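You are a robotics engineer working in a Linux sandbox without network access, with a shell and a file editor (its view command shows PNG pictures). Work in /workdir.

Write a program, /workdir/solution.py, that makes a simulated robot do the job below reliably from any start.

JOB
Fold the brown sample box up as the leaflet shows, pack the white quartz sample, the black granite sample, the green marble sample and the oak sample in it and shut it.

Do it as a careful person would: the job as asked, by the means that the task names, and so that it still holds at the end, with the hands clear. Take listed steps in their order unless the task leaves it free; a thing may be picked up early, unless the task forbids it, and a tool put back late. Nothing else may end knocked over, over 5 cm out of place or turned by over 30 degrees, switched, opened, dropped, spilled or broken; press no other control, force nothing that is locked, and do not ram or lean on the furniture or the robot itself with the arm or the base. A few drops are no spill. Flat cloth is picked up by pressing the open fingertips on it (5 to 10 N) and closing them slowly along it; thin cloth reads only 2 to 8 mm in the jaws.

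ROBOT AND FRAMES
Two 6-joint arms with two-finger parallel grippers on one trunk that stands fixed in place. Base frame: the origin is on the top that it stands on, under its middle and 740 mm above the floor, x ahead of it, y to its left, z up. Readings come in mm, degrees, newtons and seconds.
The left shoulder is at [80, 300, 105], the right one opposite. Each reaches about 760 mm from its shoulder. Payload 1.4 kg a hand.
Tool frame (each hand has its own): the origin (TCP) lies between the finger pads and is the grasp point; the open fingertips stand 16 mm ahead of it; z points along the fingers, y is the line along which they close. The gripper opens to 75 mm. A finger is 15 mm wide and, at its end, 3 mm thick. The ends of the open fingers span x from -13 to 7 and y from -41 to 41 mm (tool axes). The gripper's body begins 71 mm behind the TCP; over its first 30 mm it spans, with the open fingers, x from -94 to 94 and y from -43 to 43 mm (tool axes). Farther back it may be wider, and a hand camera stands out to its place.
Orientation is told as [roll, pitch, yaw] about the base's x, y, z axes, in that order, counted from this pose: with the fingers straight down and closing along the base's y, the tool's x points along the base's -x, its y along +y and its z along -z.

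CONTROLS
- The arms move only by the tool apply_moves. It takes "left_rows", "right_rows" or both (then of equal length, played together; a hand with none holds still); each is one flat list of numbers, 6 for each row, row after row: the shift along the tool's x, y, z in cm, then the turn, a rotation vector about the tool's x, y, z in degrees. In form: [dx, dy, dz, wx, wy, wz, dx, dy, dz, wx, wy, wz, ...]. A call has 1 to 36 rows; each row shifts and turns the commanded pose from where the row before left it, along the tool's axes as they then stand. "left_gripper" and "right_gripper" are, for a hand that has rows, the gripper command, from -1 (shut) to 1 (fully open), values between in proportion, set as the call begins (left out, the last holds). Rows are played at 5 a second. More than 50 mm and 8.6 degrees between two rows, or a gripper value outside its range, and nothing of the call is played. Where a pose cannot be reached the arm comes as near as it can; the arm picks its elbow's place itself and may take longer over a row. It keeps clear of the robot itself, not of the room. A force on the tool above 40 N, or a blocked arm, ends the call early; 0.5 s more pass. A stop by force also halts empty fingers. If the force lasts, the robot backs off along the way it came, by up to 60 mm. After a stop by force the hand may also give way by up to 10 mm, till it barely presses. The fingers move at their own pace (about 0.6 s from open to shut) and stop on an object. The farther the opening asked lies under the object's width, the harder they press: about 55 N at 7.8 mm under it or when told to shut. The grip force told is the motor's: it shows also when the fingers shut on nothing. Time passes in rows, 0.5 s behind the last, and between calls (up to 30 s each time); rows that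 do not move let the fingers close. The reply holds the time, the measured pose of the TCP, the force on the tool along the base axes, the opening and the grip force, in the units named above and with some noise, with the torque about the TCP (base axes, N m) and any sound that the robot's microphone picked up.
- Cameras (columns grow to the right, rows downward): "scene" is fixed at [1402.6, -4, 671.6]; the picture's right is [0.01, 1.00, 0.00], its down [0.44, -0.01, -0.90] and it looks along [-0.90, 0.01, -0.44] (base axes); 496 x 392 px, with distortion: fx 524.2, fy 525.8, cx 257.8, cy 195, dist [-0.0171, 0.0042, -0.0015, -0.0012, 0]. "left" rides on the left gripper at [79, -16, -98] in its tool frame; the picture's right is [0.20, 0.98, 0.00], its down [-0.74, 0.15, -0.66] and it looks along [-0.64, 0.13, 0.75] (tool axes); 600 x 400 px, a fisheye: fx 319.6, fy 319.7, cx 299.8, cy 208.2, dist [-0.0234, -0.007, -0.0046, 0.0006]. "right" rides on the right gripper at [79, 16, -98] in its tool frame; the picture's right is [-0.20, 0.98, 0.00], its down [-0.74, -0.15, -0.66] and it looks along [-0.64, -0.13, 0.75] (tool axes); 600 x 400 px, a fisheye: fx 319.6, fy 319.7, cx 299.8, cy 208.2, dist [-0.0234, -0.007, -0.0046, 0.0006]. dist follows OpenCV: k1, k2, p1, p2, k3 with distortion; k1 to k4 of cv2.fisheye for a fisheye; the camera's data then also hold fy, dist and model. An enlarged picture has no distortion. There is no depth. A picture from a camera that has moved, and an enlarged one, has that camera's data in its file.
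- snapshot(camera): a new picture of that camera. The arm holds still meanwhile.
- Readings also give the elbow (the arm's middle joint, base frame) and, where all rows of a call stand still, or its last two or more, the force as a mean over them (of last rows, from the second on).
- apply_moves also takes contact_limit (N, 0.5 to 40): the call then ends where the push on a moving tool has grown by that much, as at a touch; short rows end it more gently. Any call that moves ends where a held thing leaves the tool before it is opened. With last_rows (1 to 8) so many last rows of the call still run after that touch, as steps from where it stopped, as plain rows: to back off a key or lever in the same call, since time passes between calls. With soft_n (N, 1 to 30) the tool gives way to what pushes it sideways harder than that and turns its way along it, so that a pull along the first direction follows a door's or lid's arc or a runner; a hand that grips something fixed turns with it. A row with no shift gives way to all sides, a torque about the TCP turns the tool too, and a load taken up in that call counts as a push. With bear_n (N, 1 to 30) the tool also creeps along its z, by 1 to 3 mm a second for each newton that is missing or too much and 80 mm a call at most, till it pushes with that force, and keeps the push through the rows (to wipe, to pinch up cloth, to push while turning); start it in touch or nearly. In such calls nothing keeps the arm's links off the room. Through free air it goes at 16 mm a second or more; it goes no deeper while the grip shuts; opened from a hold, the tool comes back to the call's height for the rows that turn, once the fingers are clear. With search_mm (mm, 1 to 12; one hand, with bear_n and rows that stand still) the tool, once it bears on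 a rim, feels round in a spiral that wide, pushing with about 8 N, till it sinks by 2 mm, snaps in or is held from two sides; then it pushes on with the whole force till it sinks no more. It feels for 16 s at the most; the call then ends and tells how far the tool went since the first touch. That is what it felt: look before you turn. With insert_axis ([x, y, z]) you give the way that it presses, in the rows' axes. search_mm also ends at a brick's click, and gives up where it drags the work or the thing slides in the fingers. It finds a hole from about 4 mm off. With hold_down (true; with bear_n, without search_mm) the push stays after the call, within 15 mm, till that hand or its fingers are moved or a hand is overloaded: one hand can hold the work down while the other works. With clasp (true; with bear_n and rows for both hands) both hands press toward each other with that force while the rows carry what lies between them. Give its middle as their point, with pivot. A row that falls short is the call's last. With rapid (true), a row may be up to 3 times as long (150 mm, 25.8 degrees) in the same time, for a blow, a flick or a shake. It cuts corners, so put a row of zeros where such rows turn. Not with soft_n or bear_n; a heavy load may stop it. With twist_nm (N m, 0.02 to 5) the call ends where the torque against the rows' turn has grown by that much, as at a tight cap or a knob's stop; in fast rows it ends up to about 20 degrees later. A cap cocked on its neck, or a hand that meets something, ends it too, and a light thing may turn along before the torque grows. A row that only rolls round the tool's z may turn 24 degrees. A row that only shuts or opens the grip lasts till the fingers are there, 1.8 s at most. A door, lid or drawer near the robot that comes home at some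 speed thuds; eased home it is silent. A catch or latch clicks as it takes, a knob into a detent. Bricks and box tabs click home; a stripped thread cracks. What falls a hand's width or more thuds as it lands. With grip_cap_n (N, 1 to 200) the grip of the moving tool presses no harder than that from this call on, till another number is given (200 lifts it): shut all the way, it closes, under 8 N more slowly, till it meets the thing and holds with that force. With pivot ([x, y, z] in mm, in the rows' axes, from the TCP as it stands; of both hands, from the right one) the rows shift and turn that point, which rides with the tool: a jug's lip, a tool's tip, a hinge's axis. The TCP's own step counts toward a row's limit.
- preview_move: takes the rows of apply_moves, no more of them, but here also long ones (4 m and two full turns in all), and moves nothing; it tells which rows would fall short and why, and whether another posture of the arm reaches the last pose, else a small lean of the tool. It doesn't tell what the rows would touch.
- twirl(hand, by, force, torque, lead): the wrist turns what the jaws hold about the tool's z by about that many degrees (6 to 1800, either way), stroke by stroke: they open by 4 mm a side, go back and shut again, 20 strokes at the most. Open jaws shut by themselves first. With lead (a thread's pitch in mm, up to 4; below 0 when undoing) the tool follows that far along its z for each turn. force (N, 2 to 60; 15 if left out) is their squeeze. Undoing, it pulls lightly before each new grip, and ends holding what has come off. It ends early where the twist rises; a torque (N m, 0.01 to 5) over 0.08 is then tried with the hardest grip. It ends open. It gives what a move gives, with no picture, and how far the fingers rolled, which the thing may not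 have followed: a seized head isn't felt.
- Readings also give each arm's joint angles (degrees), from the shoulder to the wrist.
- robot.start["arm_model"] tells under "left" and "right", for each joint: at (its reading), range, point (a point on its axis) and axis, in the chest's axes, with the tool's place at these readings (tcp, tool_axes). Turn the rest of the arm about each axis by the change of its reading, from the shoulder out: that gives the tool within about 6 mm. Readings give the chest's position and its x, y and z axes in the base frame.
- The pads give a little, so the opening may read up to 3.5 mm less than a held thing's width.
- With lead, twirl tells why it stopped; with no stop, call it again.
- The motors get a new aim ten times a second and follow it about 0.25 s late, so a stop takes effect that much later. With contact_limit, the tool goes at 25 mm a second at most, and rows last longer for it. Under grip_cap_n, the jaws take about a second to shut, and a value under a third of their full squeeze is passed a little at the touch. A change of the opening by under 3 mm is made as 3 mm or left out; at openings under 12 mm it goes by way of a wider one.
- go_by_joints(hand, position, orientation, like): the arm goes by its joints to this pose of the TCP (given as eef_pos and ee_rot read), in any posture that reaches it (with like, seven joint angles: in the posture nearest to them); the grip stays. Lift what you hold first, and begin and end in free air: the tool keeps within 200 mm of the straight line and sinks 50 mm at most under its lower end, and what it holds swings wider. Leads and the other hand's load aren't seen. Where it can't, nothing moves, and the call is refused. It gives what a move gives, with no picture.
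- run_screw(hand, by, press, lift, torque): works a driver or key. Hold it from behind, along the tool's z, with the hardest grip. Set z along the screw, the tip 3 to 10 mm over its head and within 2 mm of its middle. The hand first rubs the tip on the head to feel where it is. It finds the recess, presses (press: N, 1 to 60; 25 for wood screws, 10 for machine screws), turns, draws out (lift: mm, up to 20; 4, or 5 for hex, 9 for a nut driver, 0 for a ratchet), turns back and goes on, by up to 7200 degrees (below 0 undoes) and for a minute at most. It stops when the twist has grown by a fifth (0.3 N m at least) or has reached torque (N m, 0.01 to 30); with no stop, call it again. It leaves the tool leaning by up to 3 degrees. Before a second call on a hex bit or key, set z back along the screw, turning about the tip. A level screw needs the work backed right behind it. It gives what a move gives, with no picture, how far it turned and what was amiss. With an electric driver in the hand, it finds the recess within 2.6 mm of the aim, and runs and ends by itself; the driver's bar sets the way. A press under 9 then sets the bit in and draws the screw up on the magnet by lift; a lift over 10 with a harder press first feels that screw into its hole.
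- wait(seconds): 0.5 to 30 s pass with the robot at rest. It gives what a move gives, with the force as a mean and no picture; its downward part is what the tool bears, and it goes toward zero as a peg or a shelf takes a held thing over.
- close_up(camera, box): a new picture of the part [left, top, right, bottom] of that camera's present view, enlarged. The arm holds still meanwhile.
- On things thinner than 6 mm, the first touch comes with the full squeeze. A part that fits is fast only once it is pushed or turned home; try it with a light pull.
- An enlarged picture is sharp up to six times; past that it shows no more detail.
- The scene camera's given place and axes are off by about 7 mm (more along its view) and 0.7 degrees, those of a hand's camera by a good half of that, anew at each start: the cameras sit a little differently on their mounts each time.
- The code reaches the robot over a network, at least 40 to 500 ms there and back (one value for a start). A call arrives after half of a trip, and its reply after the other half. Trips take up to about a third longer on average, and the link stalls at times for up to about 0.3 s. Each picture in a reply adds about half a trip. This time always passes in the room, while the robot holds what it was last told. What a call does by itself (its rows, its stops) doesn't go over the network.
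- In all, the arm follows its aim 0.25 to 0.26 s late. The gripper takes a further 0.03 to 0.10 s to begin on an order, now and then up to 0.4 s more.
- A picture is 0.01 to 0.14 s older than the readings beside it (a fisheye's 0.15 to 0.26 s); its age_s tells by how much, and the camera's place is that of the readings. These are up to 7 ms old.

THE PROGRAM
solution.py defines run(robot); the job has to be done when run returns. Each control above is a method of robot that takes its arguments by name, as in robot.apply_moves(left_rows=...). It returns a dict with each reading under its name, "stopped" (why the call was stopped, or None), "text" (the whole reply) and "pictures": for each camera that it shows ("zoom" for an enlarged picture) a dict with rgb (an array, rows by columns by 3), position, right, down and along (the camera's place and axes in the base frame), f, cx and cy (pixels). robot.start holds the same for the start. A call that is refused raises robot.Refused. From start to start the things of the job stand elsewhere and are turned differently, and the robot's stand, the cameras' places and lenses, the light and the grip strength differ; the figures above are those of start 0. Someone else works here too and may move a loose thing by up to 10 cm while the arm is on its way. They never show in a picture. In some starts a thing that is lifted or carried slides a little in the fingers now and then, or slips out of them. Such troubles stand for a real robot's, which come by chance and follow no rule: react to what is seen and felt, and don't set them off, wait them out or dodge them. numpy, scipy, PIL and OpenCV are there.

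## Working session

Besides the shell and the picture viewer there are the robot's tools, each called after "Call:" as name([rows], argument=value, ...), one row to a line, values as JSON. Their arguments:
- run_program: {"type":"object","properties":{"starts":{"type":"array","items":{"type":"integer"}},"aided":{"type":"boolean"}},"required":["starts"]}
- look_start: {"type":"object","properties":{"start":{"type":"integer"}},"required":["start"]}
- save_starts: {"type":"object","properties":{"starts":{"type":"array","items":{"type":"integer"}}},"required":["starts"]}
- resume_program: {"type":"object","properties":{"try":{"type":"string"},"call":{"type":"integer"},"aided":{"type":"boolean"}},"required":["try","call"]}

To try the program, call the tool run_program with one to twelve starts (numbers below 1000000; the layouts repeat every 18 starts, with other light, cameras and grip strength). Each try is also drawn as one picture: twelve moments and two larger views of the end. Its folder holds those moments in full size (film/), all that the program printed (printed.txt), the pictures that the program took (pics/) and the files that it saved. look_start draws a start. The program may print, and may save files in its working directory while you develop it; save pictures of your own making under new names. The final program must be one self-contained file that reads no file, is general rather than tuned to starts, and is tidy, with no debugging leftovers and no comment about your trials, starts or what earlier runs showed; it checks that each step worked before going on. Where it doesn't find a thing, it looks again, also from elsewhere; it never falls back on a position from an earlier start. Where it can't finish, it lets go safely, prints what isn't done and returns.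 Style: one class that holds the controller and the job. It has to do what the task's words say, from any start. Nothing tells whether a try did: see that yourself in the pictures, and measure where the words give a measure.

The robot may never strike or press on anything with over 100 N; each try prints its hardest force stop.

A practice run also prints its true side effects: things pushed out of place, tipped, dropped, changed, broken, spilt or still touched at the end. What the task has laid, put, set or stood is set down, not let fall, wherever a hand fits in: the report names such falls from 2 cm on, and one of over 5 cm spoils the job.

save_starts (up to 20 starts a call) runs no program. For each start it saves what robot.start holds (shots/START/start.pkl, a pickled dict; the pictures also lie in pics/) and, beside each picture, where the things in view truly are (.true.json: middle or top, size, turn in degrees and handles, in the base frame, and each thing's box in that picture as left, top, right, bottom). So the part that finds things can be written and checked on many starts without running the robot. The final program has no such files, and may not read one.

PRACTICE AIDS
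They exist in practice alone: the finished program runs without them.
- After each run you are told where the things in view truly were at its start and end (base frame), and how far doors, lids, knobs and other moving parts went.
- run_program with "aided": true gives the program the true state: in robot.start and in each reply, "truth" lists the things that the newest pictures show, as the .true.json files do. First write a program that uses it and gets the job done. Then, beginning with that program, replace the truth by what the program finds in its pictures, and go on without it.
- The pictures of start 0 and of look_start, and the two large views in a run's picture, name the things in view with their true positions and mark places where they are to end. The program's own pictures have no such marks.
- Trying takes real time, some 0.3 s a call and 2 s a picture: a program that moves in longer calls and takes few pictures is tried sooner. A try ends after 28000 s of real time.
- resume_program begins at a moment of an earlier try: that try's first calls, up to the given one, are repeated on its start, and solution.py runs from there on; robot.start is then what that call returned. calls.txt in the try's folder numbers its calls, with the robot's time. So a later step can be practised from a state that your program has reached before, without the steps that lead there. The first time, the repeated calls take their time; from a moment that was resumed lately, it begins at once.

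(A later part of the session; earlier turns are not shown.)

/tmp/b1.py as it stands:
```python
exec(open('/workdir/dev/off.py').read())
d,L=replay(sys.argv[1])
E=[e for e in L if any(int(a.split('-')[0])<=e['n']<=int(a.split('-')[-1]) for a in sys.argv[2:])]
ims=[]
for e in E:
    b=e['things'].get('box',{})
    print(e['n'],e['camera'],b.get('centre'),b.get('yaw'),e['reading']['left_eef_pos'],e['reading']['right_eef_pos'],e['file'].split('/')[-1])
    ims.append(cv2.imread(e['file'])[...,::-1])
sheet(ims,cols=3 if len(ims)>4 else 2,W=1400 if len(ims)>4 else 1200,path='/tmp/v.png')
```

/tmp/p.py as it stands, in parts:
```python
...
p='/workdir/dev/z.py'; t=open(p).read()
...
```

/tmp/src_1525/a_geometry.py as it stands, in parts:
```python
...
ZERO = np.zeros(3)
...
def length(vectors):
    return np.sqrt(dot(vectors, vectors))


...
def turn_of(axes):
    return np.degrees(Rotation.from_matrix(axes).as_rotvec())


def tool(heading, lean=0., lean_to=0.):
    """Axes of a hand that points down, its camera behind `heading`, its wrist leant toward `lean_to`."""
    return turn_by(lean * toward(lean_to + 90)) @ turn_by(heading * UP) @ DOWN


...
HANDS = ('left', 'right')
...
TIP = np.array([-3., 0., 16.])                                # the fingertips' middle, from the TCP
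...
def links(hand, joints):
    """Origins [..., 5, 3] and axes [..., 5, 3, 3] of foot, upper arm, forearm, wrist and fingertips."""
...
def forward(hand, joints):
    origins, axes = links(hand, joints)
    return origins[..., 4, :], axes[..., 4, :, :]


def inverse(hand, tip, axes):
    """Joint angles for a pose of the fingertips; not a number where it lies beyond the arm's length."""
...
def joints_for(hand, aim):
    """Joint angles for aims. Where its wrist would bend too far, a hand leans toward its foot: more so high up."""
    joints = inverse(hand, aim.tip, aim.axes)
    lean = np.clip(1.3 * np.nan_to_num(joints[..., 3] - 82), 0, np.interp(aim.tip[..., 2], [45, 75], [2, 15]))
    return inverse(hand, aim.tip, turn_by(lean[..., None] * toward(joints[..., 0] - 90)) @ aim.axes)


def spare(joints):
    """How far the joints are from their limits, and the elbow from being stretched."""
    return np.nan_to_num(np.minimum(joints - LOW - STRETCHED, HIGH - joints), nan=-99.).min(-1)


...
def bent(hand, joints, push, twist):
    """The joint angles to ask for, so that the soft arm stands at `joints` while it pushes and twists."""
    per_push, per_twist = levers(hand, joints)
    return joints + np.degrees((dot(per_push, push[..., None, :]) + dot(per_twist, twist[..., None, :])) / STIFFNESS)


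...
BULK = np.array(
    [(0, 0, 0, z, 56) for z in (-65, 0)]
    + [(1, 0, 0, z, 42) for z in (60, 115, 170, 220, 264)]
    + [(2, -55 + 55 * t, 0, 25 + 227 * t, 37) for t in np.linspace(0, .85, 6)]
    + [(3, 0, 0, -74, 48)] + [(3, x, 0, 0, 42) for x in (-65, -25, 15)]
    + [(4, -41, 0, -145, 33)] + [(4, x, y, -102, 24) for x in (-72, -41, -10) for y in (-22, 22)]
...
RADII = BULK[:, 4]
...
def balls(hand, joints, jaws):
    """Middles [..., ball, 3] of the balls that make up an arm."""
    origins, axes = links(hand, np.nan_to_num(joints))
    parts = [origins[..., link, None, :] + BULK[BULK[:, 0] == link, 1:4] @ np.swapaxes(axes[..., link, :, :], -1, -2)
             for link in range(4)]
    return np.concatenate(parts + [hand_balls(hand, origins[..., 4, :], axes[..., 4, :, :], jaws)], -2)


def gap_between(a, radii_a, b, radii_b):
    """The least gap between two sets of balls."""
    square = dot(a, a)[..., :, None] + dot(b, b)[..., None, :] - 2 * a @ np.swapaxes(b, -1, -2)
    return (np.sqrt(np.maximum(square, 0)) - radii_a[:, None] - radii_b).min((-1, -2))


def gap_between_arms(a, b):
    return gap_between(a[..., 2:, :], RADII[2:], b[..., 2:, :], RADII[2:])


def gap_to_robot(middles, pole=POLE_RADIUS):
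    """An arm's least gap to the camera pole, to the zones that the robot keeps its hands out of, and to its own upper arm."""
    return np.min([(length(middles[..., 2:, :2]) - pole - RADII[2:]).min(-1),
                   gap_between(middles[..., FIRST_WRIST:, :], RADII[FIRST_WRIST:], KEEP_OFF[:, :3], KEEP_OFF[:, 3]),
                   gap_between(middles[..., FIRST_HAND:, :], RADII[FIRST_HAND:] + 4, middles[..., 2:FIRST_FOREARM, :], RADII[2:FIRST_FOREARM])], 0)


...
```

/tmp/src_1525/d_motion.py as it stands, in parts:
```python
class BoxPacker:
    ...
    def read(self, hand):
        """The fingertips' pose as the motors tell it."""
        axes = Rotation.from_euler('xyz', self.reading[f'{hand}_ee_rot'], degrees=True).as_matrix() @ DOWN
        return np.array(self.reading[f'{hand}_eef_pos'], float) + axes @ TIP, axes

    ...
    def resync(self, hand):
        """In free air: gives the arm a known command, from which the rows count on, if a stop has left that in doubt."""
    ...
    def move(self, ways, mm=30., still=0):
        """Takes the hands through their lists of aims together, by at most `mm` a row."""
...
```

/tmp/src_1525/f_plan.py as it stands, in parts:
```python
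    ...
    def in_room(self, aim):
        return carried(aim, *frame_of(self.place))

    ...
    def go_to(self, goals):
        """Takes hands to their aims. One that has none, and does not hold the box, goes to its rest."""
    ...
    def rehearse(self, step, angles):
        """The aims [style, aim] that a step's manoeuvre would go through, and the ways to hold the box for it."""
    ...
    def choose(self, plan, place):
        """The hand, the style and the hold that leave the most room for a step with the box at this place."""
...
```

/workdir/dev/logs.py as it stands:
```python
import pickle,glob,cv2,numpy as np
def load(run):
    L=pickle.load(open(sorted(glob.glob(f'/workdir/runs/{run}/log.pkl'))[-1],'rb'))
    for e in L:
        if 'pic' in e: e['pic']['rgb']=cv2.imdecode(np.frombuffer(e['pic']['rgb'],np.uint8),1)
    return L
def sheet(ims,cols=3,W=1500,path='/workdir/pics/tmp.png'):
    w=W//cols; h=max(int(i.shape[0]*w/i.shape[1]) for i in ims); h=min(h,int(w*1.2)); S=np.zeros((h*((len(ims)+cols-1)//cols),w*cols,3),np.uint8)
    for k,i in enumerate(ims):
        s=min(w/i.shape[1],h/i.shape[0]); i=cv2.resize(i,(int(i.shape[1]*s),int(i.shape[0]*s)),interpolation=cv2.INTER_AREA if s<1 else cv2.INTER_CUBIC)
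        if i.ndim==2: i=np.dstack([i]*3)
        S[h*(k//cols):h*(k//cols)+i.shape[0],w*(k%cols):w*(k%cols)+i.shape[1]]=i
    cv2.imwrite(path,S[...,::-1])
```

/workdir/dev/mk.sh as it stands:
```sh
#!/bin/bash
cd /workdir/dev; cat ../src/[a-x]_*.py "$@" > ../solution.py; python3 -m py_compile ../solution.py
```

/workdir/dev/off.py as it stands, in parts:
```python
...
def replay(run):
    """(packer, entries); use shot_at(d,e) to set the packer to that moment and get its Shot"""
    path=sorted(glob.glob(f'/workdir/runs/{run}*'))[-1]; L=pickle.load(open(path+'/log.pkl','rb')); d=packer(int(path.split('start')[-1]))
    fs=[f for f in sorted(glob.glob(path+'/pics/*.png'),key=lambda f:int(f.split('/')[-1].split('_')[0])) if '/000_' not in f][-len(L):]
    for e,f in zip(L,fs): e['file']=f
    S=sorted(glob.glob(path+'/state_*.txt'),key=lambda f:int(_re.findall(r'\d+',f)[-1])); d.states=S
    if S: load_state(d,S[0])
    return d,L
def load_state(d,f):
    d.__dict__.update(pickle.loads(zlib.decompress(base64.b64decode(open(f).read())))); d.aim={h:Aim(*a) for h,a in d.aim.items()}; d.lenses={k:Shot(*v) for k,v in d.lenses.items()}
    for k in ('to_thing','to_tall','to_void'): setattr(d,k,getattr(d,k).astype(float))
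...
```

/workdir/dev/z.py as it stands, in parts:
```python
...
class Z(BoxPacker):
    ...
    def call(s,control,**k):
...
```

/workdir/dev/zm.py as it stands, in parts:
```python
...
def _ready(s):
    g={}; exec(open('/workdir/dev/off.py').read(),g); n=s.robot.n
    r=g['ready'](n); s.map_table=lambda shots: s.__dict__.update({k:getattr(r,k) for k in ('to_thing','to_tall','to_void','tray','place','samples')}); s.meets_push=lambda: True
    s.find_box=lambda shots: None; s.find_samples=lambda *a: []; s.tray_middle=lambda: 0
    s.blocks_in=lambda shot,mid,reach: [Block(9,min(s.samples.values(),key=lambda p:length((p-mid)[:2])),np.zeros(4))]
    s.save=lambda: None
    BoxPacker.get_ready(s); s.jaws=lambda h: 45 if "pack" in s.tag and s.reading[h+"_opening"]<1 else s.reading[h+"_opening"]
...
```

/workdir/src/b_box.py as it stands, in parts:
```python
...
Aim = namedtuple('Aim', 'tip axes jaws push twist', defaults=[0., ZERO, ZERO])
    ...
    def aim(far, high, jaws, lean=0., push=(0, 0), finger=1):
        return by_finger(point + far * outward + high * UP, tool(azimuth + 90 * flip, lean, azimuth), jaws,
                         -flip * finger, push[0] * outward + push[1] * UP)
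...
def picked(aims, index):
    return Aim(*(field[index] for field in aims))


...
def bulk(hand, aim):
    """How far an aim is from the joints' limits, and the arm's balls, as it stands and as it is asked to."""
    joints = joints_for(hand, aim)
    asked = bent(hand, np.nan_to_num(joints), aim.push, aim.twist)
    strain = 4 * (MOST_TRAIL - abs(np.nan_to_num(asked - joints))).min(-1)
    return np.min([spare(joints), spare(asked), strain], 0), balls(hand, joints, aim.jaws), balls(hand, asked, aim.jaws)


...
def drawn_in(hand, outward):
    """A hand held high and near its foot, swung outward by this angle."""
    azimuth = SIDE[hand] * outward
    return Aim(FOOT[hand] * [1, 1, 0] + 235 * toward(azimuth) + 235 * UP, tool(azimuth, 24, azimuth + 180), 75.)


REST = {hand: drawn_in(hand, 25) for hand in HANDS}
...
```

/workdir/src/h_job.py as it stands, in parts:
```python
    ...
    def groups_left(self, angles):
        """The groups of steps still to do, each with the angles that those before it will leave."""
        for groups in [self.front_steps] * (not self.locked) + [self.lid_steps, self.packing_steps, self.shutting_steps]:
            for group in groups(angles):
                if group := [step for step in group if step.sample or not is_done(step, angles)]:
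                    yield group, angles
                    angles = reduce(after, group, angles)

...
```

```bash
cd /workdir; grep -h -B3 -A1 'out of reach\|was blocked' runs/107_start{100,97,99,92,90}/log.txt | cut -c1-260; grep -h -A3 BLOCK runs/107_start99/log.txt | cut -c1-200
```

```text
[52 125s] STEP fold the right side up 1 cpu 26
[52 125s] DO fold the right side up  right (-1, -45) room 15 hold -25,-40,2 z44,44,-79 up-44,-44
[55 132s] track at 245,-125,178 err -2,-4,-1 s0.56/273 l0.41/178
[57 140s] ['right hand out of reach, approached as far as the arm can: row 18 (row 18: the arm would meet the other arm; short by 28.0 mm and 5.0 degrees)']
Trying to fold the right side up: a move fell short.
--
[66 153s] STEP fold the right side up 1 cpu 30
[66 153s] DO fold the right side up  right (-1, -45) room 10 hold -25,-40,2 z44,44,-79 up-44,-44
[69 159s] track at 255,-115,176 err -3,-3,-0 s0.55/277 l0.40/182
[71 167s] ['right hand out of reach, approached as far as the arm can: row 18 (row 18: the arm would meet the other arm; short by 37.0 mm and 6.0 degrees)']
Trying to fold the right side up: a move fell short.
--
[54 135s] track at 158,-196,139 err -2,-4,0 s0.60/265 r0.41/165
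[55 138s]    -85,15,73 e-0,0,1 F0,0,-1 op32  | | box 1,-4,-0
[56 139s]    -85,15,22 e-0,-0,0 F0,0,-0 op32  | | box 1,-4,-0
[57 140s] ["right hand out of reach, approached as far as the arm can: row 1 (row 1: the arm would meet the robot's body; short by 3.0 mm and 0.0 degrees)"]
Trying to fold the right side up: a move fell short.
--
[156 421s]    84,55,31 e1,-1,1 F1,-1,-1 op46 H0,1,-15 | RS=68 RBE=140 | box 0,7,1
[157 423s]    73,50,33 e6,8,3 F-0,-2,-2 op24 H1,0,-15 | RS=82 RBE=153 | box 0,7,1
[158 425s]    74,46,32 e-2,7,2 F1,-2,-2 op7 H1,0,-15 | RS=90 RBE=172 | box 0,7,1
[159 429s] STOPPED stopped in row 15 (left hand): the arm was blocked (hand on something outside); the commanded pose is now the measured one
[159 429s] BLOCK before [-77.6  15.5 110.8  47.    1.7  34.1] err [ 0.2  3.1  2.8  0.4 -1.9 -0.4] after [-0.1 -0.3 -0.1 -0.3  0.4 -0. ] force [0.2, 1.1, 0.7] of 16
--
[159 429s]   row 14 [ 0.3  3.4  3.   0.6 -2.2 -0.4] 41
[159 429s]   row 15 [ 0.3  3.4  3.   0.6 -2.2 -0.4] 41
[159 429s]   row 16 [ 0.3  3.4  3.   0.6 -2.2 -0.4] 41
Trying to fold the right back ear in: stopped in row 15 (left hand): the arm was blocked (hand on something outside); the commanded pose is now the measured one.
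[161 432s] ['right hand out of reach, approached as far as the arm can: row 5 (row 5: the arm would meet the other arm; short by 5.0 mm and 0.0 degrees)']
[167 442s] track at 215,-214,22 err 3,-6,-2 s0.49/327 l0.39/206 RBE -2/92
[159 429s] BLOCK before [-77.6  15.5 110.8  47.    1.7  34.1] err [ 0.2  3.1  2.8  0.4 -1.9 -0.4] after [-0.1 -0.3 -0.1 -0.3  0.4 -0. ] force [0.2, 1.1, 0.7] of 16
[159 429s]   row 13 [ 0.3  3.4  3.   0.6 -2.2 -0.4] 41
[159 429s]   row 14 [ 0.3  3.4  3.   0.6 -2.2 -0.4] 41
[159 429s]   row 15 [ 0.3  3.4  3.   0.6 -2.2 -0.4] 41
```

```bash
cd /workdir; cat > /tmp/b3.py <<'EOF'
exec(open('/workdir/dev/off.py').read())
def setup(run,call,pic):
    d,L=replay(run); load_state(d,[f for f in d.states if f.endswith(f'_{call}.txt')][0]); d.known_rooms={}; d.tries=Counter()
    e=[e for e in L if e['n']==pic][0]; return d,L,e
def who(a,b):
    g=length(a[2:,None]-b[None,2:])-RADII[2:,None]-RADII[None,2:]; i,j=np.unravel_index(g.argmin(),g.shape); return f'{g.min():.0f} L{i+2}{BULK[i+2]} R{j+2}{BULK[j+2]}'
d,L,e=setup('107_start100',52,55)
group=next(d.groups_left(d.angles))[0]; plan=d.rehearse(group[0],d.angles); c=d.choose(plan,d.place); print(group[0].words,c.hand,c.style,c.room)
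d.aim['left']=d.in_room(picked(c.hold,-1)); d.holding=d.aim['left']; d.worker='right'; d.aim['right']=REST['right']._replace(jaws=d.aim['right'].jaws)
d.reading=e['reading']; rec=[]
d.play=lambda poses: rec.append(poses)
d.go_to({'right':d.in_room(picked(c.aims,0))})
_,st,asked=bulk('left',d.aim['left']); ql=joints_for('left',d.aim['left']); print('left',ql,d.offset['left'],d.offset['right'])
qa=bent('left',ql,d.aim['left'].push,ZERO)-d.offset['left']
for k,(t,a) in enumerate(rec[0]['right']):
    q=inverse('right',t,a); b=balls('right',q,0.)
    if k>=10: print(k+1,q,who(balls('left',ql-d.offset['left'],0.),b),'|',who(balls('left',qa,0.),b))
EOF
OMP_NUM_THREADS=1 python3 /tmp/b3.py; ls dev | tr '\n' ' '; python3 -c "
import pickle
for r in ('085','086'):
    D=pickle.load(open(f'/workdir/runs/{r}_start46/arms.pkl','rb')); print(len(D)); print(D[0][-1][:600])"
```

```text
fold the right side up right (-1, -45) 15.127886243305937
left [-50.   45.8  69.7  62.6 -38.   42. ] [-1.   0.5  0.5 -0.4 -0.6 -0.3] [-0.4  0.1  0.3  1.1 -0.5 -1.9]
11 [ 50.2 -15.9  89.2  80.8   0.5   1.9] 93 L11[  2.  -17.6   0.  179.4  37. ] R34[  4. -52.  -7. -58.  12.] | 101 L10[  2.  -26.9   0.  140.8  37. ] R34[  4. -52.  -7. -58.  12.]
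12 [ 57.  -15.9  89.2  80.8   0.5   1.9] 96 L11[  2.  -17.6   0.  179.4  37. ] R35[  4. -52.   7. -58.  12.] | 101 L10[  2.  -26.9   0.  140.8  37. ] R35[  4. -52.   7. -58.  12.]
13 [ 63.8 -15.9  89.2  80.8   0.5   1.9] 102 L10[  2.  -26.9   0.  140.8  37. ] R19[   4.  -72.   22. -102.   24.] | 107 L9[  2.  -36.3   0.  102.2  37. ] R35[  4. -52.   7. -58.  12.]
14 [ 70.6 -15.9  89.2  80.8   0.5   1.9] 107 L9[  2.  -36.3   0.  102.2  37. ] R19[   4.  -72.   22. -102.   24.] | 113 L8[  2.  -45.6   0.   63.6  37. ] R19[   4.  -72.   22. -102.   24.]
15 [ 75.1 -14.3  91.5  79.4   1.2   0.7] 101 L9[  2.  -36.3   0.  102.2  37. ] R19[   4.  -72.   22. -102.   24.] | 104 L8[  2.  -45.6   0.   63.6  37. ] R19[   4.  -72.   22. -102.   24.]
16 [ 75.1 -10.5  96.7  76.    2.7  -2.1] 83 L7[  2. -55.   0.  25.  37.] R14[  3. -65.   0.   0.  42.] | 83 L8[  2.  -45.6   0.   63.6  37. ] R19[   4.  -72.   22. -102.   24.]
17 [ 75.1  -6.2 102.7  72.2   4.4  -5.2] 50 L8[  2.  -45.6   0.   63.6  37. ] R14[  3. -65.   0.   0.  42.] | 51 L7[  2. -55.   0.  25.  37.] R14[  3. -65.   0.   0.  42.]
18 [ 75.1  -2.5 108.   68.9   5.9  -8. ] 43 L8[  2.  -45.6   0.   63.6  37. ] R14[  3. -65.   0.   0.  42.] | 42 L8[  2.  -45.6   0.   63.6  37. ] R14[  3. -65.   0.   0.  42.]
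19 [ 75.1   1.3 113.2  65.5   7.4 -10.8] 49 L6[  1.   0.   0. 264.  42.] R14[  3. -65.   0.   0.  42.] | 41 L6[  1.   0.   0. 264.  42.] R14[  3. -65.   0.   0.  42.]
20 [ 75.1   1.3 113.2  65.5   7.4 -10.8] 49 L6[  1.   0.   0. 264.  42.] R14[  3. -65.   0.   0.  42.] | 41 L6[  1.   0.   0. 264.  42.] R14[  3. -65.   0.   0.  42.]
21 [ 75.1   1.3 113.2  65.5   7.4 -10.8] 49 L6[  1.   0.   0. 264.  42.] R14[  3. -65.   0.   0.  42.] | 41 L6[  1.   0.   0. 264.  42.] R14[  3. -65.   0.   0.  42.]
arm.py arm_009_start1.pkl arm_009_start11.pkl blank.py cal.py dims.py e1.py e10.py e11.py e12.py e13.py e14.py e15.py e16.py e17.py e18.py e19.py e2.py e20.py e21.py e22.py e23.py e24.py e25.py e26.py e27.py e28.py e29.py e3.py e30.py e31.py e32.py e33.py e34.py e35.py e36.py e37.py e38.py e39.py e4.py e40.py e41.py e42.py e43.py e44.py e45.py e46.py e47.py e48.py e49.py e5.py e50.py e51.py e52.py e53.py e54.py e6.py e7.py e8.py e9.py ed.py fake.py fing.py kin.py last.sh lib.py logs.py map0.pkl map1.pkl map10.pkl map11.pkl map12.pkl map13.pkl map14.pkl map15.pkl map16.pkl map17.pkl map2.pkl map3.pkl map4.pkl map5.pkl map6.pkl map7.pkl map8.pkl map9.pkl mk.sh mock.py mockall.sh mosaic.py msum.py off.py p1.py p2.py p3.py p4.py p5.py probe.pkl probe2.pkl res.sh s1.py sheet.py sum.py t_arm.py t_arm2.py t_chain.py t_col.py t_col0.py t_col1.py t_col2.py t_feas.py t_feas2.py t_first.py t_fit.py t_g.py t_k.py t_map.py t_tip.py t_tip2.py t_v.py t_w.py t_w2.py t_why.py top.py util.py vis.py xp.py y.py z.py zm.py 400
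every row is in reach
336
right hand would fall short: row 32, 33 (row 32: the arm would meet the other arm; short by 7.0 mm and 0.0 degrees; no clear posture reaches the last pose from here; it does with the tool turned by [11.0, 10.0, 0.0] degrees about the base axes)
```

```bash
cd /workdir; cat > dev/e55.py <<'EOF'
def rows_for(start,poses):
    tip,axes=start; rows=[]
    for t,a in poses:
        rows+=[*((t-a@TIP-tip+axes@TIP)@axes/10),*turn_of(axes.T@a)]; tip,axes=t,a
    return np.round(rows,4).tolist()
def run(robot):
    d=Z(robot); rng=np.random.default_rng(2); data=[]
    for h in HANDS: d.resync(h)
    d.move({h:[drawn_in(h,0)] for h in HANDS}); d.go_to({})
    d.move({'left':[REST['left']._replace(jaws=0.)],'right':[REST['right']._replace(jaws=0.)]},still=4)
    N=6000; tips=np.c_[rng.uniform(100,480,N),rng.uniform(-260,260,N),rng.uniform(0,260,N)]
    axes=np.array([tool(rng.uniform(-180,180),rng.choice([0,7,12,26,38]),rng.uniform(0,360)) for _ in range(N)])
    Q=inverse('right',tips,axes); Q=Q[spare(Q)>3]; B=balls('right',Q,0.); ok=gap_to_robot(B)>25; Q,B=Q[ok],B[ok]
    done=0
    while done<32:
        a=Aim(np.array([rng.uniform(180,400),rng.uniform(-220,100),65.]),tool(rng.uniform(-180,180),rng.choice([12,26,38]),rng.uniform(0,360)),0.)
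        q=joints_for('left',a)
        if spare(q)<8 or gap_to_robot(balls('left',q,0.))<30 or gap_between_arms(balls('left',q,0.),bulk('right',REST['right'])[1])<90: continue
        try: d.go_to({'left':a})
        except RuntimeError: continue
        d.call('wait',seconds=.5)
        done+=1; lq=inverse('left',*d.sent['left']); L=balls('left',lq,0.); n=0; h='right'; G=gap_between_arms(B,L[None]); q0=inverse(h,*d.sent[h]); seen=Counter()
        for i in rng.permutation(np.flatnonzero((G<-5)&(G>-50))):
            far=np.flatnonzero(G>70); j=far[np.argsort(length((Q[far]-Q[i])*[1,1,1,.5,.3,.3]))[rng.integers(6)]]
            qs=Q[j]+np.linspace(0,1,80)[:,None]*(Q[i]-Q[j]); b=balls(h,qs,0.); g=gap_between_arms(b,L[None])
            k0=np.flatnonzero(g<68)[0]; k1=np.flatnonzero(g<-5)[0]
            if gap_to_robot(b[:k1]).min()<20: continue
            gg=length(b[k1][2:,None]-L[None,2:])-RADII[2:,None]-RADII[None,2:]; r,l=np.unravel_index(gg.argmin(),gg.shape); key=(BULK[r+2,0],BULK[l+2,0])
            if seen[key]>=(2 if key==(4,4) else 5): continue
            lead=q0+np.linspace(0,1,9)[:,None]*(qs[k0]-q0); bl=balls(h,lead,0.)
            if gap_between_arms(bl,L[None]).min()<62 or gap_to_robot(bl).min()<20: continue
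            path=np.r_[lead[2:7:2],qs[k0]+np.linspace(0,1,30)[:,None]*(qs[k1]-qs[k0])]
            try: r=robot.preview_move(right_rows=rows_for(d.sent[h],[forward(h,x) for x in path]))
            except robot.Refused as e: continue
            data.append((lq,inverse('left',*d.read('left')),path,r['text'])); n+=1; seen[key]+=1
            if n>=24: break
    pickle.dump(data,open('arms.pkl','wb')); print(len(data))
EOF
dev/mk.sh z.py e55.py
```

```text
(no output)
```

Call:
run_program(starts=[46], aided=true)

```text
start 46: the program ran to its end; ended at 345 s after 720 calls; force stops 0; side effects: none; picture: runs/108_start46/film.png
truly, at the start (base frame, mm): brown sample box middle [245.0, -124.0, 2.0], turned 178.0 degrees; white quartz sample middle [502.0, 89.0, 14.0], turned 172.0 degrees; brown sample box inside top [245.0, -126.0, 3.0], turned 178.0 degrees; black granite sample middle [429.0, 191.0, 14.0], turned 172.0 degrees; green marble sample middle [422.0, 95.0, 14.0], turned 180.0 degrees; oak sample middle [509.0, 185.0, 14.0], turned 173.0 degrees; brown sample box left lid wing middle [327.0, -327.0, 2.0], turned to 0.0 degrees (shut 90.0, open 0.0); brown sample box left back ear middle [341.0, -228.0, 2.0], turned to 0.0 degrees (shut 90.0, open 0.0); brown sample box lid middle [237.0, -320.0, 2.0], turned to 0.0 degrees (shut 90.0, open 0.0); blue sample tray middle [465.0, 140.0, 6.0], turned 176.0 degrees; brown sample box back wall middle [241.0, -225.0, 2.0], turned to -0.0 degrees (shut 90.0, open 0.0); brown sample box left side middle [345.0, -128.0, 2.0], turned to -0.0 degrees (shut 90.0, open 0.0); brown sample box lid flap middle [233.0, -411.0, 2.0], turned to 0.0 degrees (shut 90.0, open 0.0); red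 t-shirt middle [184.0, 425.0, 34.0], its own corners (two of the hem, then the upper outer ends) [[221.0, 431.0, 1.0], [173.0, 397.0, 1.0], [140.0, 336.0, 1.0], [189.0, 491.0, 1.0]], the middle of its top edge [157.0, 403.0, 60.0], 17% lying open; brown sample box right lid wing middle [146.0, -320.0, 2.0], turned to 0.0 degrees (shut 90.0, open 0.0); brown sample box right back ear middle [140.0, -220.0, 2.0], turned to 0.0 degrees (shut 90.0, open 0.0)
truly, at the end (base frame, mm): brown sample box middle [245.0, -124.0, 2.0], turned 178.0 degrees; white quartz sample middle [502.0, 89.0, 14.0], turned 172.0 degrees; brown sample box inside top [245.0, -126.0, 3.0], turned 178.0 degrees; black granite sample middle [429.0, 191.0, 14.0], turned 172.0 degrees; green marble sample middle [422.0, 95.0, 14.0], turned 180.0 degrees; oak sample middle [509.0, 185.0, 14.0], turned 173.0 degrees; brown sample box left front ear middle [349.0, -26.0, 2.0], turned to -0.0 degrees (shut 90.0, open 0.0); brown sample box inner wall middle [251.0, 31.0, 2.0], turned to 0.0 degrees (shut 90.0, open 0.0); brown sample box wall top middle [250.0, 4.0, 2.0], turned to -0.0 degrees (shut 90.0, open 0.0); brown sample box front wall middle [249.0, -24.0, 2.0], turned to -0.0 degrees (shut 90.0, open 0.0); brown sample box left side middle [345.0, -128.0, 2.0], turned to -0.0 degrees (shut 90.0, open 0.0); brown sample box right front ear middle [148.0, -18.0, 2.0], turned to -0.0 degrees (shut 90.0, open 0.0); blue sample tray middle [465.0, 140.0, 6.0], turned 176.0 degrees; brown sample box right side middle [144.0, -120.0, 2.0], turned to -0.0 degrees (shut 90.0, open 0.0); brown sample box lid flap middle [233.0, -411.0, 2.0], turned to 0.0 degrees (shut 90.0, open 0.0); brown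 sample box left back ear middle [341.0, -228.0, 2.0], turned to 0.0 degrees (shut 90.0, open 0.0)
truly, parts that move: brown sample box left lid wing turns from 90 (shut) to 0 (open) degrees: 0 at the start, 0 to 0 on the way, 0 at the end; brown sample box left back ear turns from 90 (shut) to 0 (open) degrees: 0 at the start, 0 to 0 on the way, 0 at the end; brown sample box lid turns from 90 (shut) to 0 (open) degrees: 0 at the start, 0 to 0 on the way, 0 at the end; brown sample box back wall turns from 90 (shut) to 0 (open) degrees: -0 at the start, -0 to -0 on the way, -0 at the end; brown sample box left side turns from 90 (shut) to 0 (open) degrees: -0 at the start, -0 to -0 on the way, -0 at the end; brown sample box lid flap turns from 90 (shut) to 0 (open) degrees: 0 at the start, 0 to 0 on the way, 0 at the end; brown sample box right lid wing turns from 90 (shut) to 0 (open) degrees: 0 at the start, 0 to 0 on the way, 0 at the end; brown sample box right back ear turns from 90 (shut) to 0 (open) degrees: 0 at the start, 0 to 0 on the way, 0 at the end
651
```

```bash
cd /workdir; cat > /tmp/b4.py <<'EOF'
exec(open('/workdir/dev/off.py').read())
D=pickle.load(open('/workdir/runs/108_start46/arms.pkl','rb'))
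from collections import defaultdict
hit=[];free=[];why=Counter()
for lq,lm,path,t in D:
    m=re.search(r'\(row (\d+): ([^;]*)',t); why[m[2] if m else t[:30]]+=1
    if m and 'other arm' in m[2]:
        k=int(m[1])-1; hit.append((lq,path[k],k))
        if k>3: free.append((lq,path[k-1]))
    elif not m: free.append((lq,path[-1]))
print(why)
by=defaultdict(list)
for lq,q,k in hit:
    a,b=balls('left',lq,0.),balls('right',q,0.)
    g=length(a[2:,None]-b[None,2:])-RADII[2:,None]-RADII[None,2:]; i,j=np.unravel_index(g.argmin(),g.shape)
    by[tuple(sorted((int(BULK[i+2,0]),int(BULK[j+2,0]))))].append((round(g.min()),i+2,j+2,k))
for k,v in sorted(by.items()):
    v.sort(reverse=True); print(k,len(v),np.percentile([x[0] for x in v],[0,25,50,75,90,100]),[(a,int(b),int(c),k) for a,b,c,k in v[:10]])
print(len(hit),len(free)); pickle.dump((hit,free),open('/tmp/hf.pkl','wb'))
EOF
OMP_NUM_THREADS=1 python3 /tmp/b4.py
```

```text
Counter({'every row is in reach': 399, 'the arm would meet the other arm': 252})
(1, 3) 32 [-4.  10.8 17.  22.  25.9 32. ] [(32, 14, 6, 19), (30, 14, 6, 17), (26, 14, 6, 20), (26, 14, 5, 20), (25, 14, 6, 19), (24, 14, 6, 20), (22, 14, 6, 21), (22, 14, 6, 21), (22, 14, 6, 20), (21, 14, 6, 21)]
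(2, 3) 84 [-8.  -4.  -1.   8.5 33.  38. ] [(38, 7, 14, 13), (37, 8, 14, 13), (37, 8, 14, 11), (36, 7, 14, 14), (35, 8, 14, 14), (35, 8, 14, 14), (34, 8, 14, 13), (33, 8, 14, 16), (33, 8, 14, 16), (33, 8, 14, 16)]
(3, 3) 47 [-8.  -6.  -4.  -1.   2.4  9. ] [(9, 14, 16, 25), (6, 14, 13, 26), (4, 14, 16, 28), (3, 14, 16, 29), (3, 13, 16, 29), (2, 14, 16, 28), (2, 14, 13, 28), (1, 14, 14, 29), (0, 14, 16, 30), (0, 13, 14, 29)]
(3, 4) 81 [-8. -5. -2.  1.  4. 14.] [(14, 13, 20, 24), (13, 14, 34, 26), (11, 14, 18, 25), (10, 14, 18, 24), (7, 13, 19, 25), (5, 14, 34, 28), (4, 25, 13, 28), (4, 14, 22, 27), (4, 14, 18, 28), (4, 14, 18, 28)]
(4, 4) 8 [-7.  -3.8 -1.5 -0.5  1.   1. ] [(1, 25, 30, 28), (1, 18, 25, 29), (-1, 35, 25, 30), (-1, 23, 25, 30), (-2, 21, 25, 31), (-3, 21, 25, 31), (-6, 19, 22, 32), (-7, 26, 22, 32)]
252 651
```

```bash
cd /workdir; cat > /tmp/b5.py <<'EOF'
exec(open('/workdir/dev/off.py').read())
hit,free=pickle.load(open('/tmp/hf.pkl','rb'))
def frames(S):
    return links('left',np.array([x[0] for x in S])),links('right',np.array([x[1] for x in S])),balls('left',np.array([x[0] for x in S]),0.),balls('right',np.array([x[1] for x in S]),0.)
H,F=frames(hit),frames(free)
def gaps(X,extra,rad=RADII):
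    out=[]
    for (o,a),b in zip(X[:2],X[2:]):
        out.append(np.concatenate([b]+[(o[:,int(l)]+a[:,int(l)]@np.array([x,y,z]))[:,None] for l,x,y,z,r in extra],1)[:,2:])
    R=np.r_[rad,[e[4] for e in extra]][2:]
    return gap_between(out[0],R,out[1],R)
def cost(extra,rad=RADII):
    h,f=gaps(H,extra,rad),gaps(F,extra,rad); return ((h-1).clip(0)**2).sum()*4+((-f).clip(0)**2).sum(),h,f
def rep(n,extra,rad=RADII):
    c,h,f=cost(extra,rad); print(n,round(c),'hit',np.percentile(h,[50,90,97,100]),'free',np.percentile(f,[0,3,10,50]))
rep('now',[])
for l,p0 in ((3,(-70,0,-30,50)),(3,(-90,0,0,42)),(2,(-40,0,20,60)),(1,(0,0,250,60))):
    r=optimize.minimize(lambda p:cost([(l,p[0],0,p[2],p[3])])[0],p0,method='Nelder-Mead',options=dict(maxiter=500,initial_simplex=np.array(p0)+np.r_[np.zeros((1,4)),np.eye(4)*15])); p=r.x; rep((l,p.round()),[(l,p[0],0,p[2],p[3])])
for ls,p0 in (((3,2),(-70,-30,45,-40,20,55)),((3,1),(-70,-30,45,0,250,55)),((1,2),(0,250,55,-40,40,55)),((3,3),(-70,-30,45,-60,30,45))):
    f=lambda p:[(ls[0],p[0],0,p[1],p[2]),(ls[1],p[3],0,p[4],p[5])]
    r=optimize.minimize(lambda p:cost(f(p))[0],p0,method='Nelder-Mead',options=dict(maxiter=700,initial_simplex=np.array(p0)+np.r_[np.zeros((1,6)),np.eye(6)*15])); rep((ls,r.x.round()),f(r.x))
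EOF
OMP_NUM_THREADS=1 timeout 500 python3 /tmp/b5.py
```

```text
now 123478 hit [-1.  21.6 33.1 38.1] free [-9.5 -7.8 -6.8 -5.4]
(3, array([-109.,   61., -107.,  -12.])) 88903 hit [-2.2 10.7 33.1 38.1] free [-19.3  -8.2  -6.9  -5.4]
(3, array([-107.,  222., -110.,  -11.])) 89114 hit [-2.3 10.8 33.1 38.1] free [-21.5  -8.3  -7.   -5.4]
(2, array([-46.,  -3.,  18.,  83.])) 20163 hit [-3.   3.6  5.4 13.8] free [-16.3  -7.8  -6.8  -5.4]
(1, array([ -4.,  -1., 324.,  80.])) 23091 hit [-2.9  4.1  7.8 13.8] free [-18.5  -8.3  -7.   -5.4]
((3, 2), array([-60., -39.,  21., -44.,  21.,  80.])) 19359 hit [-3.   2.9  4.7 13.8] free [-14.8  -7.8  -6.9  -5.4]
((3, 1), array([-76., -54.,  -4.,  -4., 324.,  80.])) 22978 hit [-3.   3.8  7.8 13.8] free [-18.5  -8.3  -7.   -5.4]
((1, 2), array([-14., 272.,  66., -48.,  24.,  81.])) 20023 hit [-3.   3.6  5.5 13.8] free [-16.   -7.8  -6.8  -5.4]
((3, 3), array([-109., -107.,  -12.,   75.,  140.,   -8.])) 88869 hit [-2.3 10.7 33.1 38.1] free [-19.3  -8.2  -6.9  -5.4]
```

```bash
cd /workdir; sed -i '/^for l,p0/,$d' /tmp/b5.py; cat >> /tmp/b5.py <<'EOF'
for r7 in (70,75,78,82):
  for r14 in (42,46):
    rad=RADII.copy(); rad[7]=r7; rad[14]=r14; rep((r7,r14),[],rad)
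rad=RADII.copy(); rad[7]=76; rad[6]=66; rad[14]=46; rep('x',[],rad)
c,h,f=cost([],rad)
for k in np.argsort(-h)[:10]:
    a,b=H[2][k],H[3][k]; g=length(a[2:,None]-b[None,2:])-rad[2:,None]-rad[None,2:]; i,j=np.unravel_index(g.argmin(),g.shape); print(round(h[k]),i+2,j+2)
EOF
OMP_NUM_THREADS=1 timeout 500 python3 /tmp/b5.py
```

```text
now 123478 hit [-1.  21.6 33.1 38.1] free [-9.5 -7.8 -6.8 -5.4]
(70, 42) 41326 hit [-1.  11.6 15.4 17.4] free [-9.5 -7.8 -6.8 -5.4]
(70, 46) 61048 hit [-4.2  9.1 15.1 17.3] free [-16.4 -14.  -11.4  -7.8]
(75, 42) 27592 hit [-1.1  8.  10.8 13.8] free [-13.5  -7.8  -6.8  -5.4]
(75, 46) 50985 hit [-4.7  5.  10.4 13.8] free [-17.5 -14.  -11.4  -7.8]
(78, 42) 22901 hit [-1.8  5.7  8.5 13.8] free [-16.5  -7.8  -6.8  -5.4]
(78, 46) 47799 hit [-4.9  3.5  7.5 13.8] free [-20.5 -14.  -11.4  -7.8]
(82, 42) 20548 hit [-2.5  3.6  6.2 13.8] free [-20.5  -7.8  -6.8  -5.4]
(82, 46) 46834 hit [-5.6  1.4  4.5 13.8] free [-24.5 -14.  -11.5  -8. ]
x 47684 hit [-5.9  0.3  5.4 13.8] free [-20.5 -14.1 -11.7  -8. ]
14 13 20
10 13 7
9 14 34
7 13 19
7 14 18
7 14 6
6 14 6
6 14 18
5 14 6
5 13 7
```

```bash
cd /workdir; awk -F'[][ ]' '$2>=471 && $2<=508' runs/107_start92/log.txt | cut -c1-135; OMP_NUM_THREADS=1 python3 /tmp/b1.py 107_start92 472-478 485-497; python3 - <<'EOF'
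import pickle
L=pickle.load(open('/workdir/runs/107_start92/log.pkl','rb'))
for e in L:
    if e['n']>=470 and e['n']<500: print(e['n'],e['samples'],e['things']['oak sample']['centre'],e['things']['oak sample']['yaw'],e['state'][:12].round(1))
EOF
```

```text
[471 1066s] track at 252,-167,20 err 11,1,1 s0.51/343 r0.53/306
[471 1066s] measure True 2 s0.51/343 r0.53/305
[471 1066s] inspect at 252,-167,20 err 11,1,1 s0.51/343 r0.53/305
[471 1066s] DO pack the oak sample  left (270, 24) room 18 
[484 1094s] track at 252,-167,20 err 11,1,1 s0.52/341 r0.54/310
[484 1094s] measure True 2 s0.52/341 r0.54/310
[484 1094s] inspect at 252,-167,20 err 11,1,1 s0.52/341 r0.54/310
[484 1094s] STEP pack the oak sample 1 cpu 183
[484 1094s] DO pack the oak sample  left (270, 24) room 18 
[493 1119s] track at 252,-167,20 err 11,1,1 s0.52/340 r0.54/310
[493 1119s] measure True 2 s0.52/340 r0.54/310
[493 1119s] inspect at 252,-167,20 err 11,1,1 s0.52/340 r0.54/310
[493 1119s] STEP pack the oak sample 1 cpu 188
[493 1119s] DO pack the oak sample  right (0, 12) room 40 
[501 1132s] track at 252,-167,20 err 11,1,1 s0.50/287 r0.42/141
[502 1134s]    29,-26,72 e-1,-0,1 F0,0,-1 op44  | | box -11,3,-1
[503 1136s]    30,-27,12 e0,-1,4 F1,0,-4 op44  | | box -11,3,-1
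[504 1137s]    31,-27,11 e1,-1,2 F0,0,-2 op54  | | box -11,3,-1
[505 1139s]    29,-27,77 e-1,-1,-2 F-0,0,2 op54  | | box -11,3,-1
[508 1140s] track at 252,-167,20 err 11,1,1 s0.51/341 r0.55/311
[508 1140s] measure True 2 s0.51/341 r0.56/311
[508 1140s] inspect at 252,-167,20 err 11,1,1 s0.51/341 r0.56/311
[508 1140s] STEP fold the lid up 1 cpu 193
[508 1140s] DO fold the lid up  left (0,) room 19 hold 0,-73,50 z44,44,-79 up-0,62
473 left [252.0, -167.0, 2.0] 20.0 [403.5, 184.3, 98.4] [254.2, -391.0, 244.1] 526_left.png
475 left [252.0, -167.0, 2.0] 20.0 [401.7, 172.7, 96.2] [254.2, -390.9, 244.1] 528_left.png
477 left [252.0, -167.0, 2.0] 20.0 [402.5, 183.0, 93.7] [254.2, -390.9, 244.1] 530_left.png
486 left [252.0, -167.0, 2.0] 20.0 [401.0, 176.3, 97.2] [253.1, -392.3, 242.6] 539_left.png
488 left [252.0, -167.0, 2.0] 20.0 [332.6, 162.7, 242.9] [253.1, -392.3, 242.7] 541_left.png
490 left [252.0, -167.0, 2.0] 20.0 [384.2, 228.1, 249.8] [253.1, -392.4, 242.8] 544_left.png
492 right [252.0, -167.0, 2.0] 20.0 [266.4, 392.1, 248.4] [212.4, -194.2, 155.6] 546_right.png
493 scene [252.0, -167.0, 2.0] 20.0 [266.4, 392.1, 248.4] [212.4, -194.2, 155.6] 547_zoom.png
495 right [252.0, -167.0, 2.0] 20.0 [266.3, 392.1, 248.3] [399.6, 67.2, 86.5] 549_right.png
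470 {'oak': array([415.47869674, 186.55137845,  51.        ])} [411.0, 179.0, 14.0] -130.0 [ 1.4  0.7 -0.6  0.8  0.1 -0.6  1.6  0.1 -0.5 -2.7 -1.6 -0.2]
471 {'oak': array([415.47869674, 186.55137845,  51.        ])} [411.0, 179.0, 14.0] -130.0 [ 1.4  0.7 -0.6  0.8  0.1 -0.6  1.6  0.1 -0.5 -2.7 -1.6 -0.2]
473 {'oak': array([415.47869674, 186.55137845,  51.        ])} [411.0, 179.0, 14.0] -130.0 [ 1.4  0.7 -0.6  0.8  0.1 -0.5  1.7 -0.2 -0.4 -2.9 -1.7 -0.2]
475 {'oak': array([411.47869674, 188.55137845,  51.        ])} [411.0, 179.0, 14.0] -130.0 [ 1.4  0.7 -0.6  0.8  0.1 -0.5  1.7 -0.2 -0.4 -2.9 -1.7 -0.2]
477 {'oak': array([413.47869674, 186.55137845,  51.        ])} [411.0, 179.0, 14.0] -130.0 [ 1.4  0.7 -0.6  0.8  0.1 -0.5  1.7 -0.2 -0.4 -2.9 -1.7 -0.2]
483 {'oak': array([411.47869674, 190.55137845,  51.        ])} [401.0, 81.0, 14.0] -134.0 [ 1.4  0.7 -0.6  0.8  0.1 -0.5  1.7 -0.2 -0.4 -2.9 -1.7 -0.2]
484 {'oak': array([411.47869674, 190.55137845,  51.        ])} [401.0, 81.0, 14.0] -134.0 [ 1.4  0.7 -0.6  0.8  0.1 -0.5  1.7 -0.2 -0.4 -2.9 -1.7 -0.2]
486 {'oak': array([411.47869674, 190.55137845,  51.        ])} [401.0, 81.0, 14.0] -134.0 [ 1.4  0.7 -0.6  0.8  0.1 -0.5  1.7 -0.3 -0.3 -2.9 -1.7 -0.2]
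488 {'oak': array([411.47869674, 190.55137845,  51.        ])} [401.0, 81.0, 14.0] -134.0 [ 1.4  0.7 -0.6  0.8  0.1 -0.5  1.7 -0.3 -0.3 -2.9 -1.7 -0.2]
490 {'oak': array([411.47869674, 190.55137845,  51.        ])} [401.0, 81.0, 14.0] -134.0 [ 1.4  0.7 -0.6  0.8  0.1 -0.5  1.7 -0.3 -0.3 -2.9 -1.7 -0.2]
492 {'oak': array([407.47869674,  92.55137845,  45.        ])} [401.0, 81.0, 14.0] -134.0 [ 1.4  0.7 -0.6  0.8  0.1 -0.5  1.7 -0.3 -0.3 -2.9 -1.7 -0.2]
493 {'oak': array([407.47869674,  92.55137845,  45.        ])} [401.0, 81.0, 14.0] -134.0 [ 1.4  0.7 -0.6  0.8  0.1 -0.5  1.7 -0.3 -0.3 -2.9 -1.7 -0.2]
495 {'oak': array([407.47869674,  92.55137845,  45.        ])} [401.0, 81.0, 14.0] -134.0 [ 1.4  0.7 -0.6  0.7  0.1 -0.5  1.7 -0.4 -0.2 -3.  -1.7 -0.1]
```

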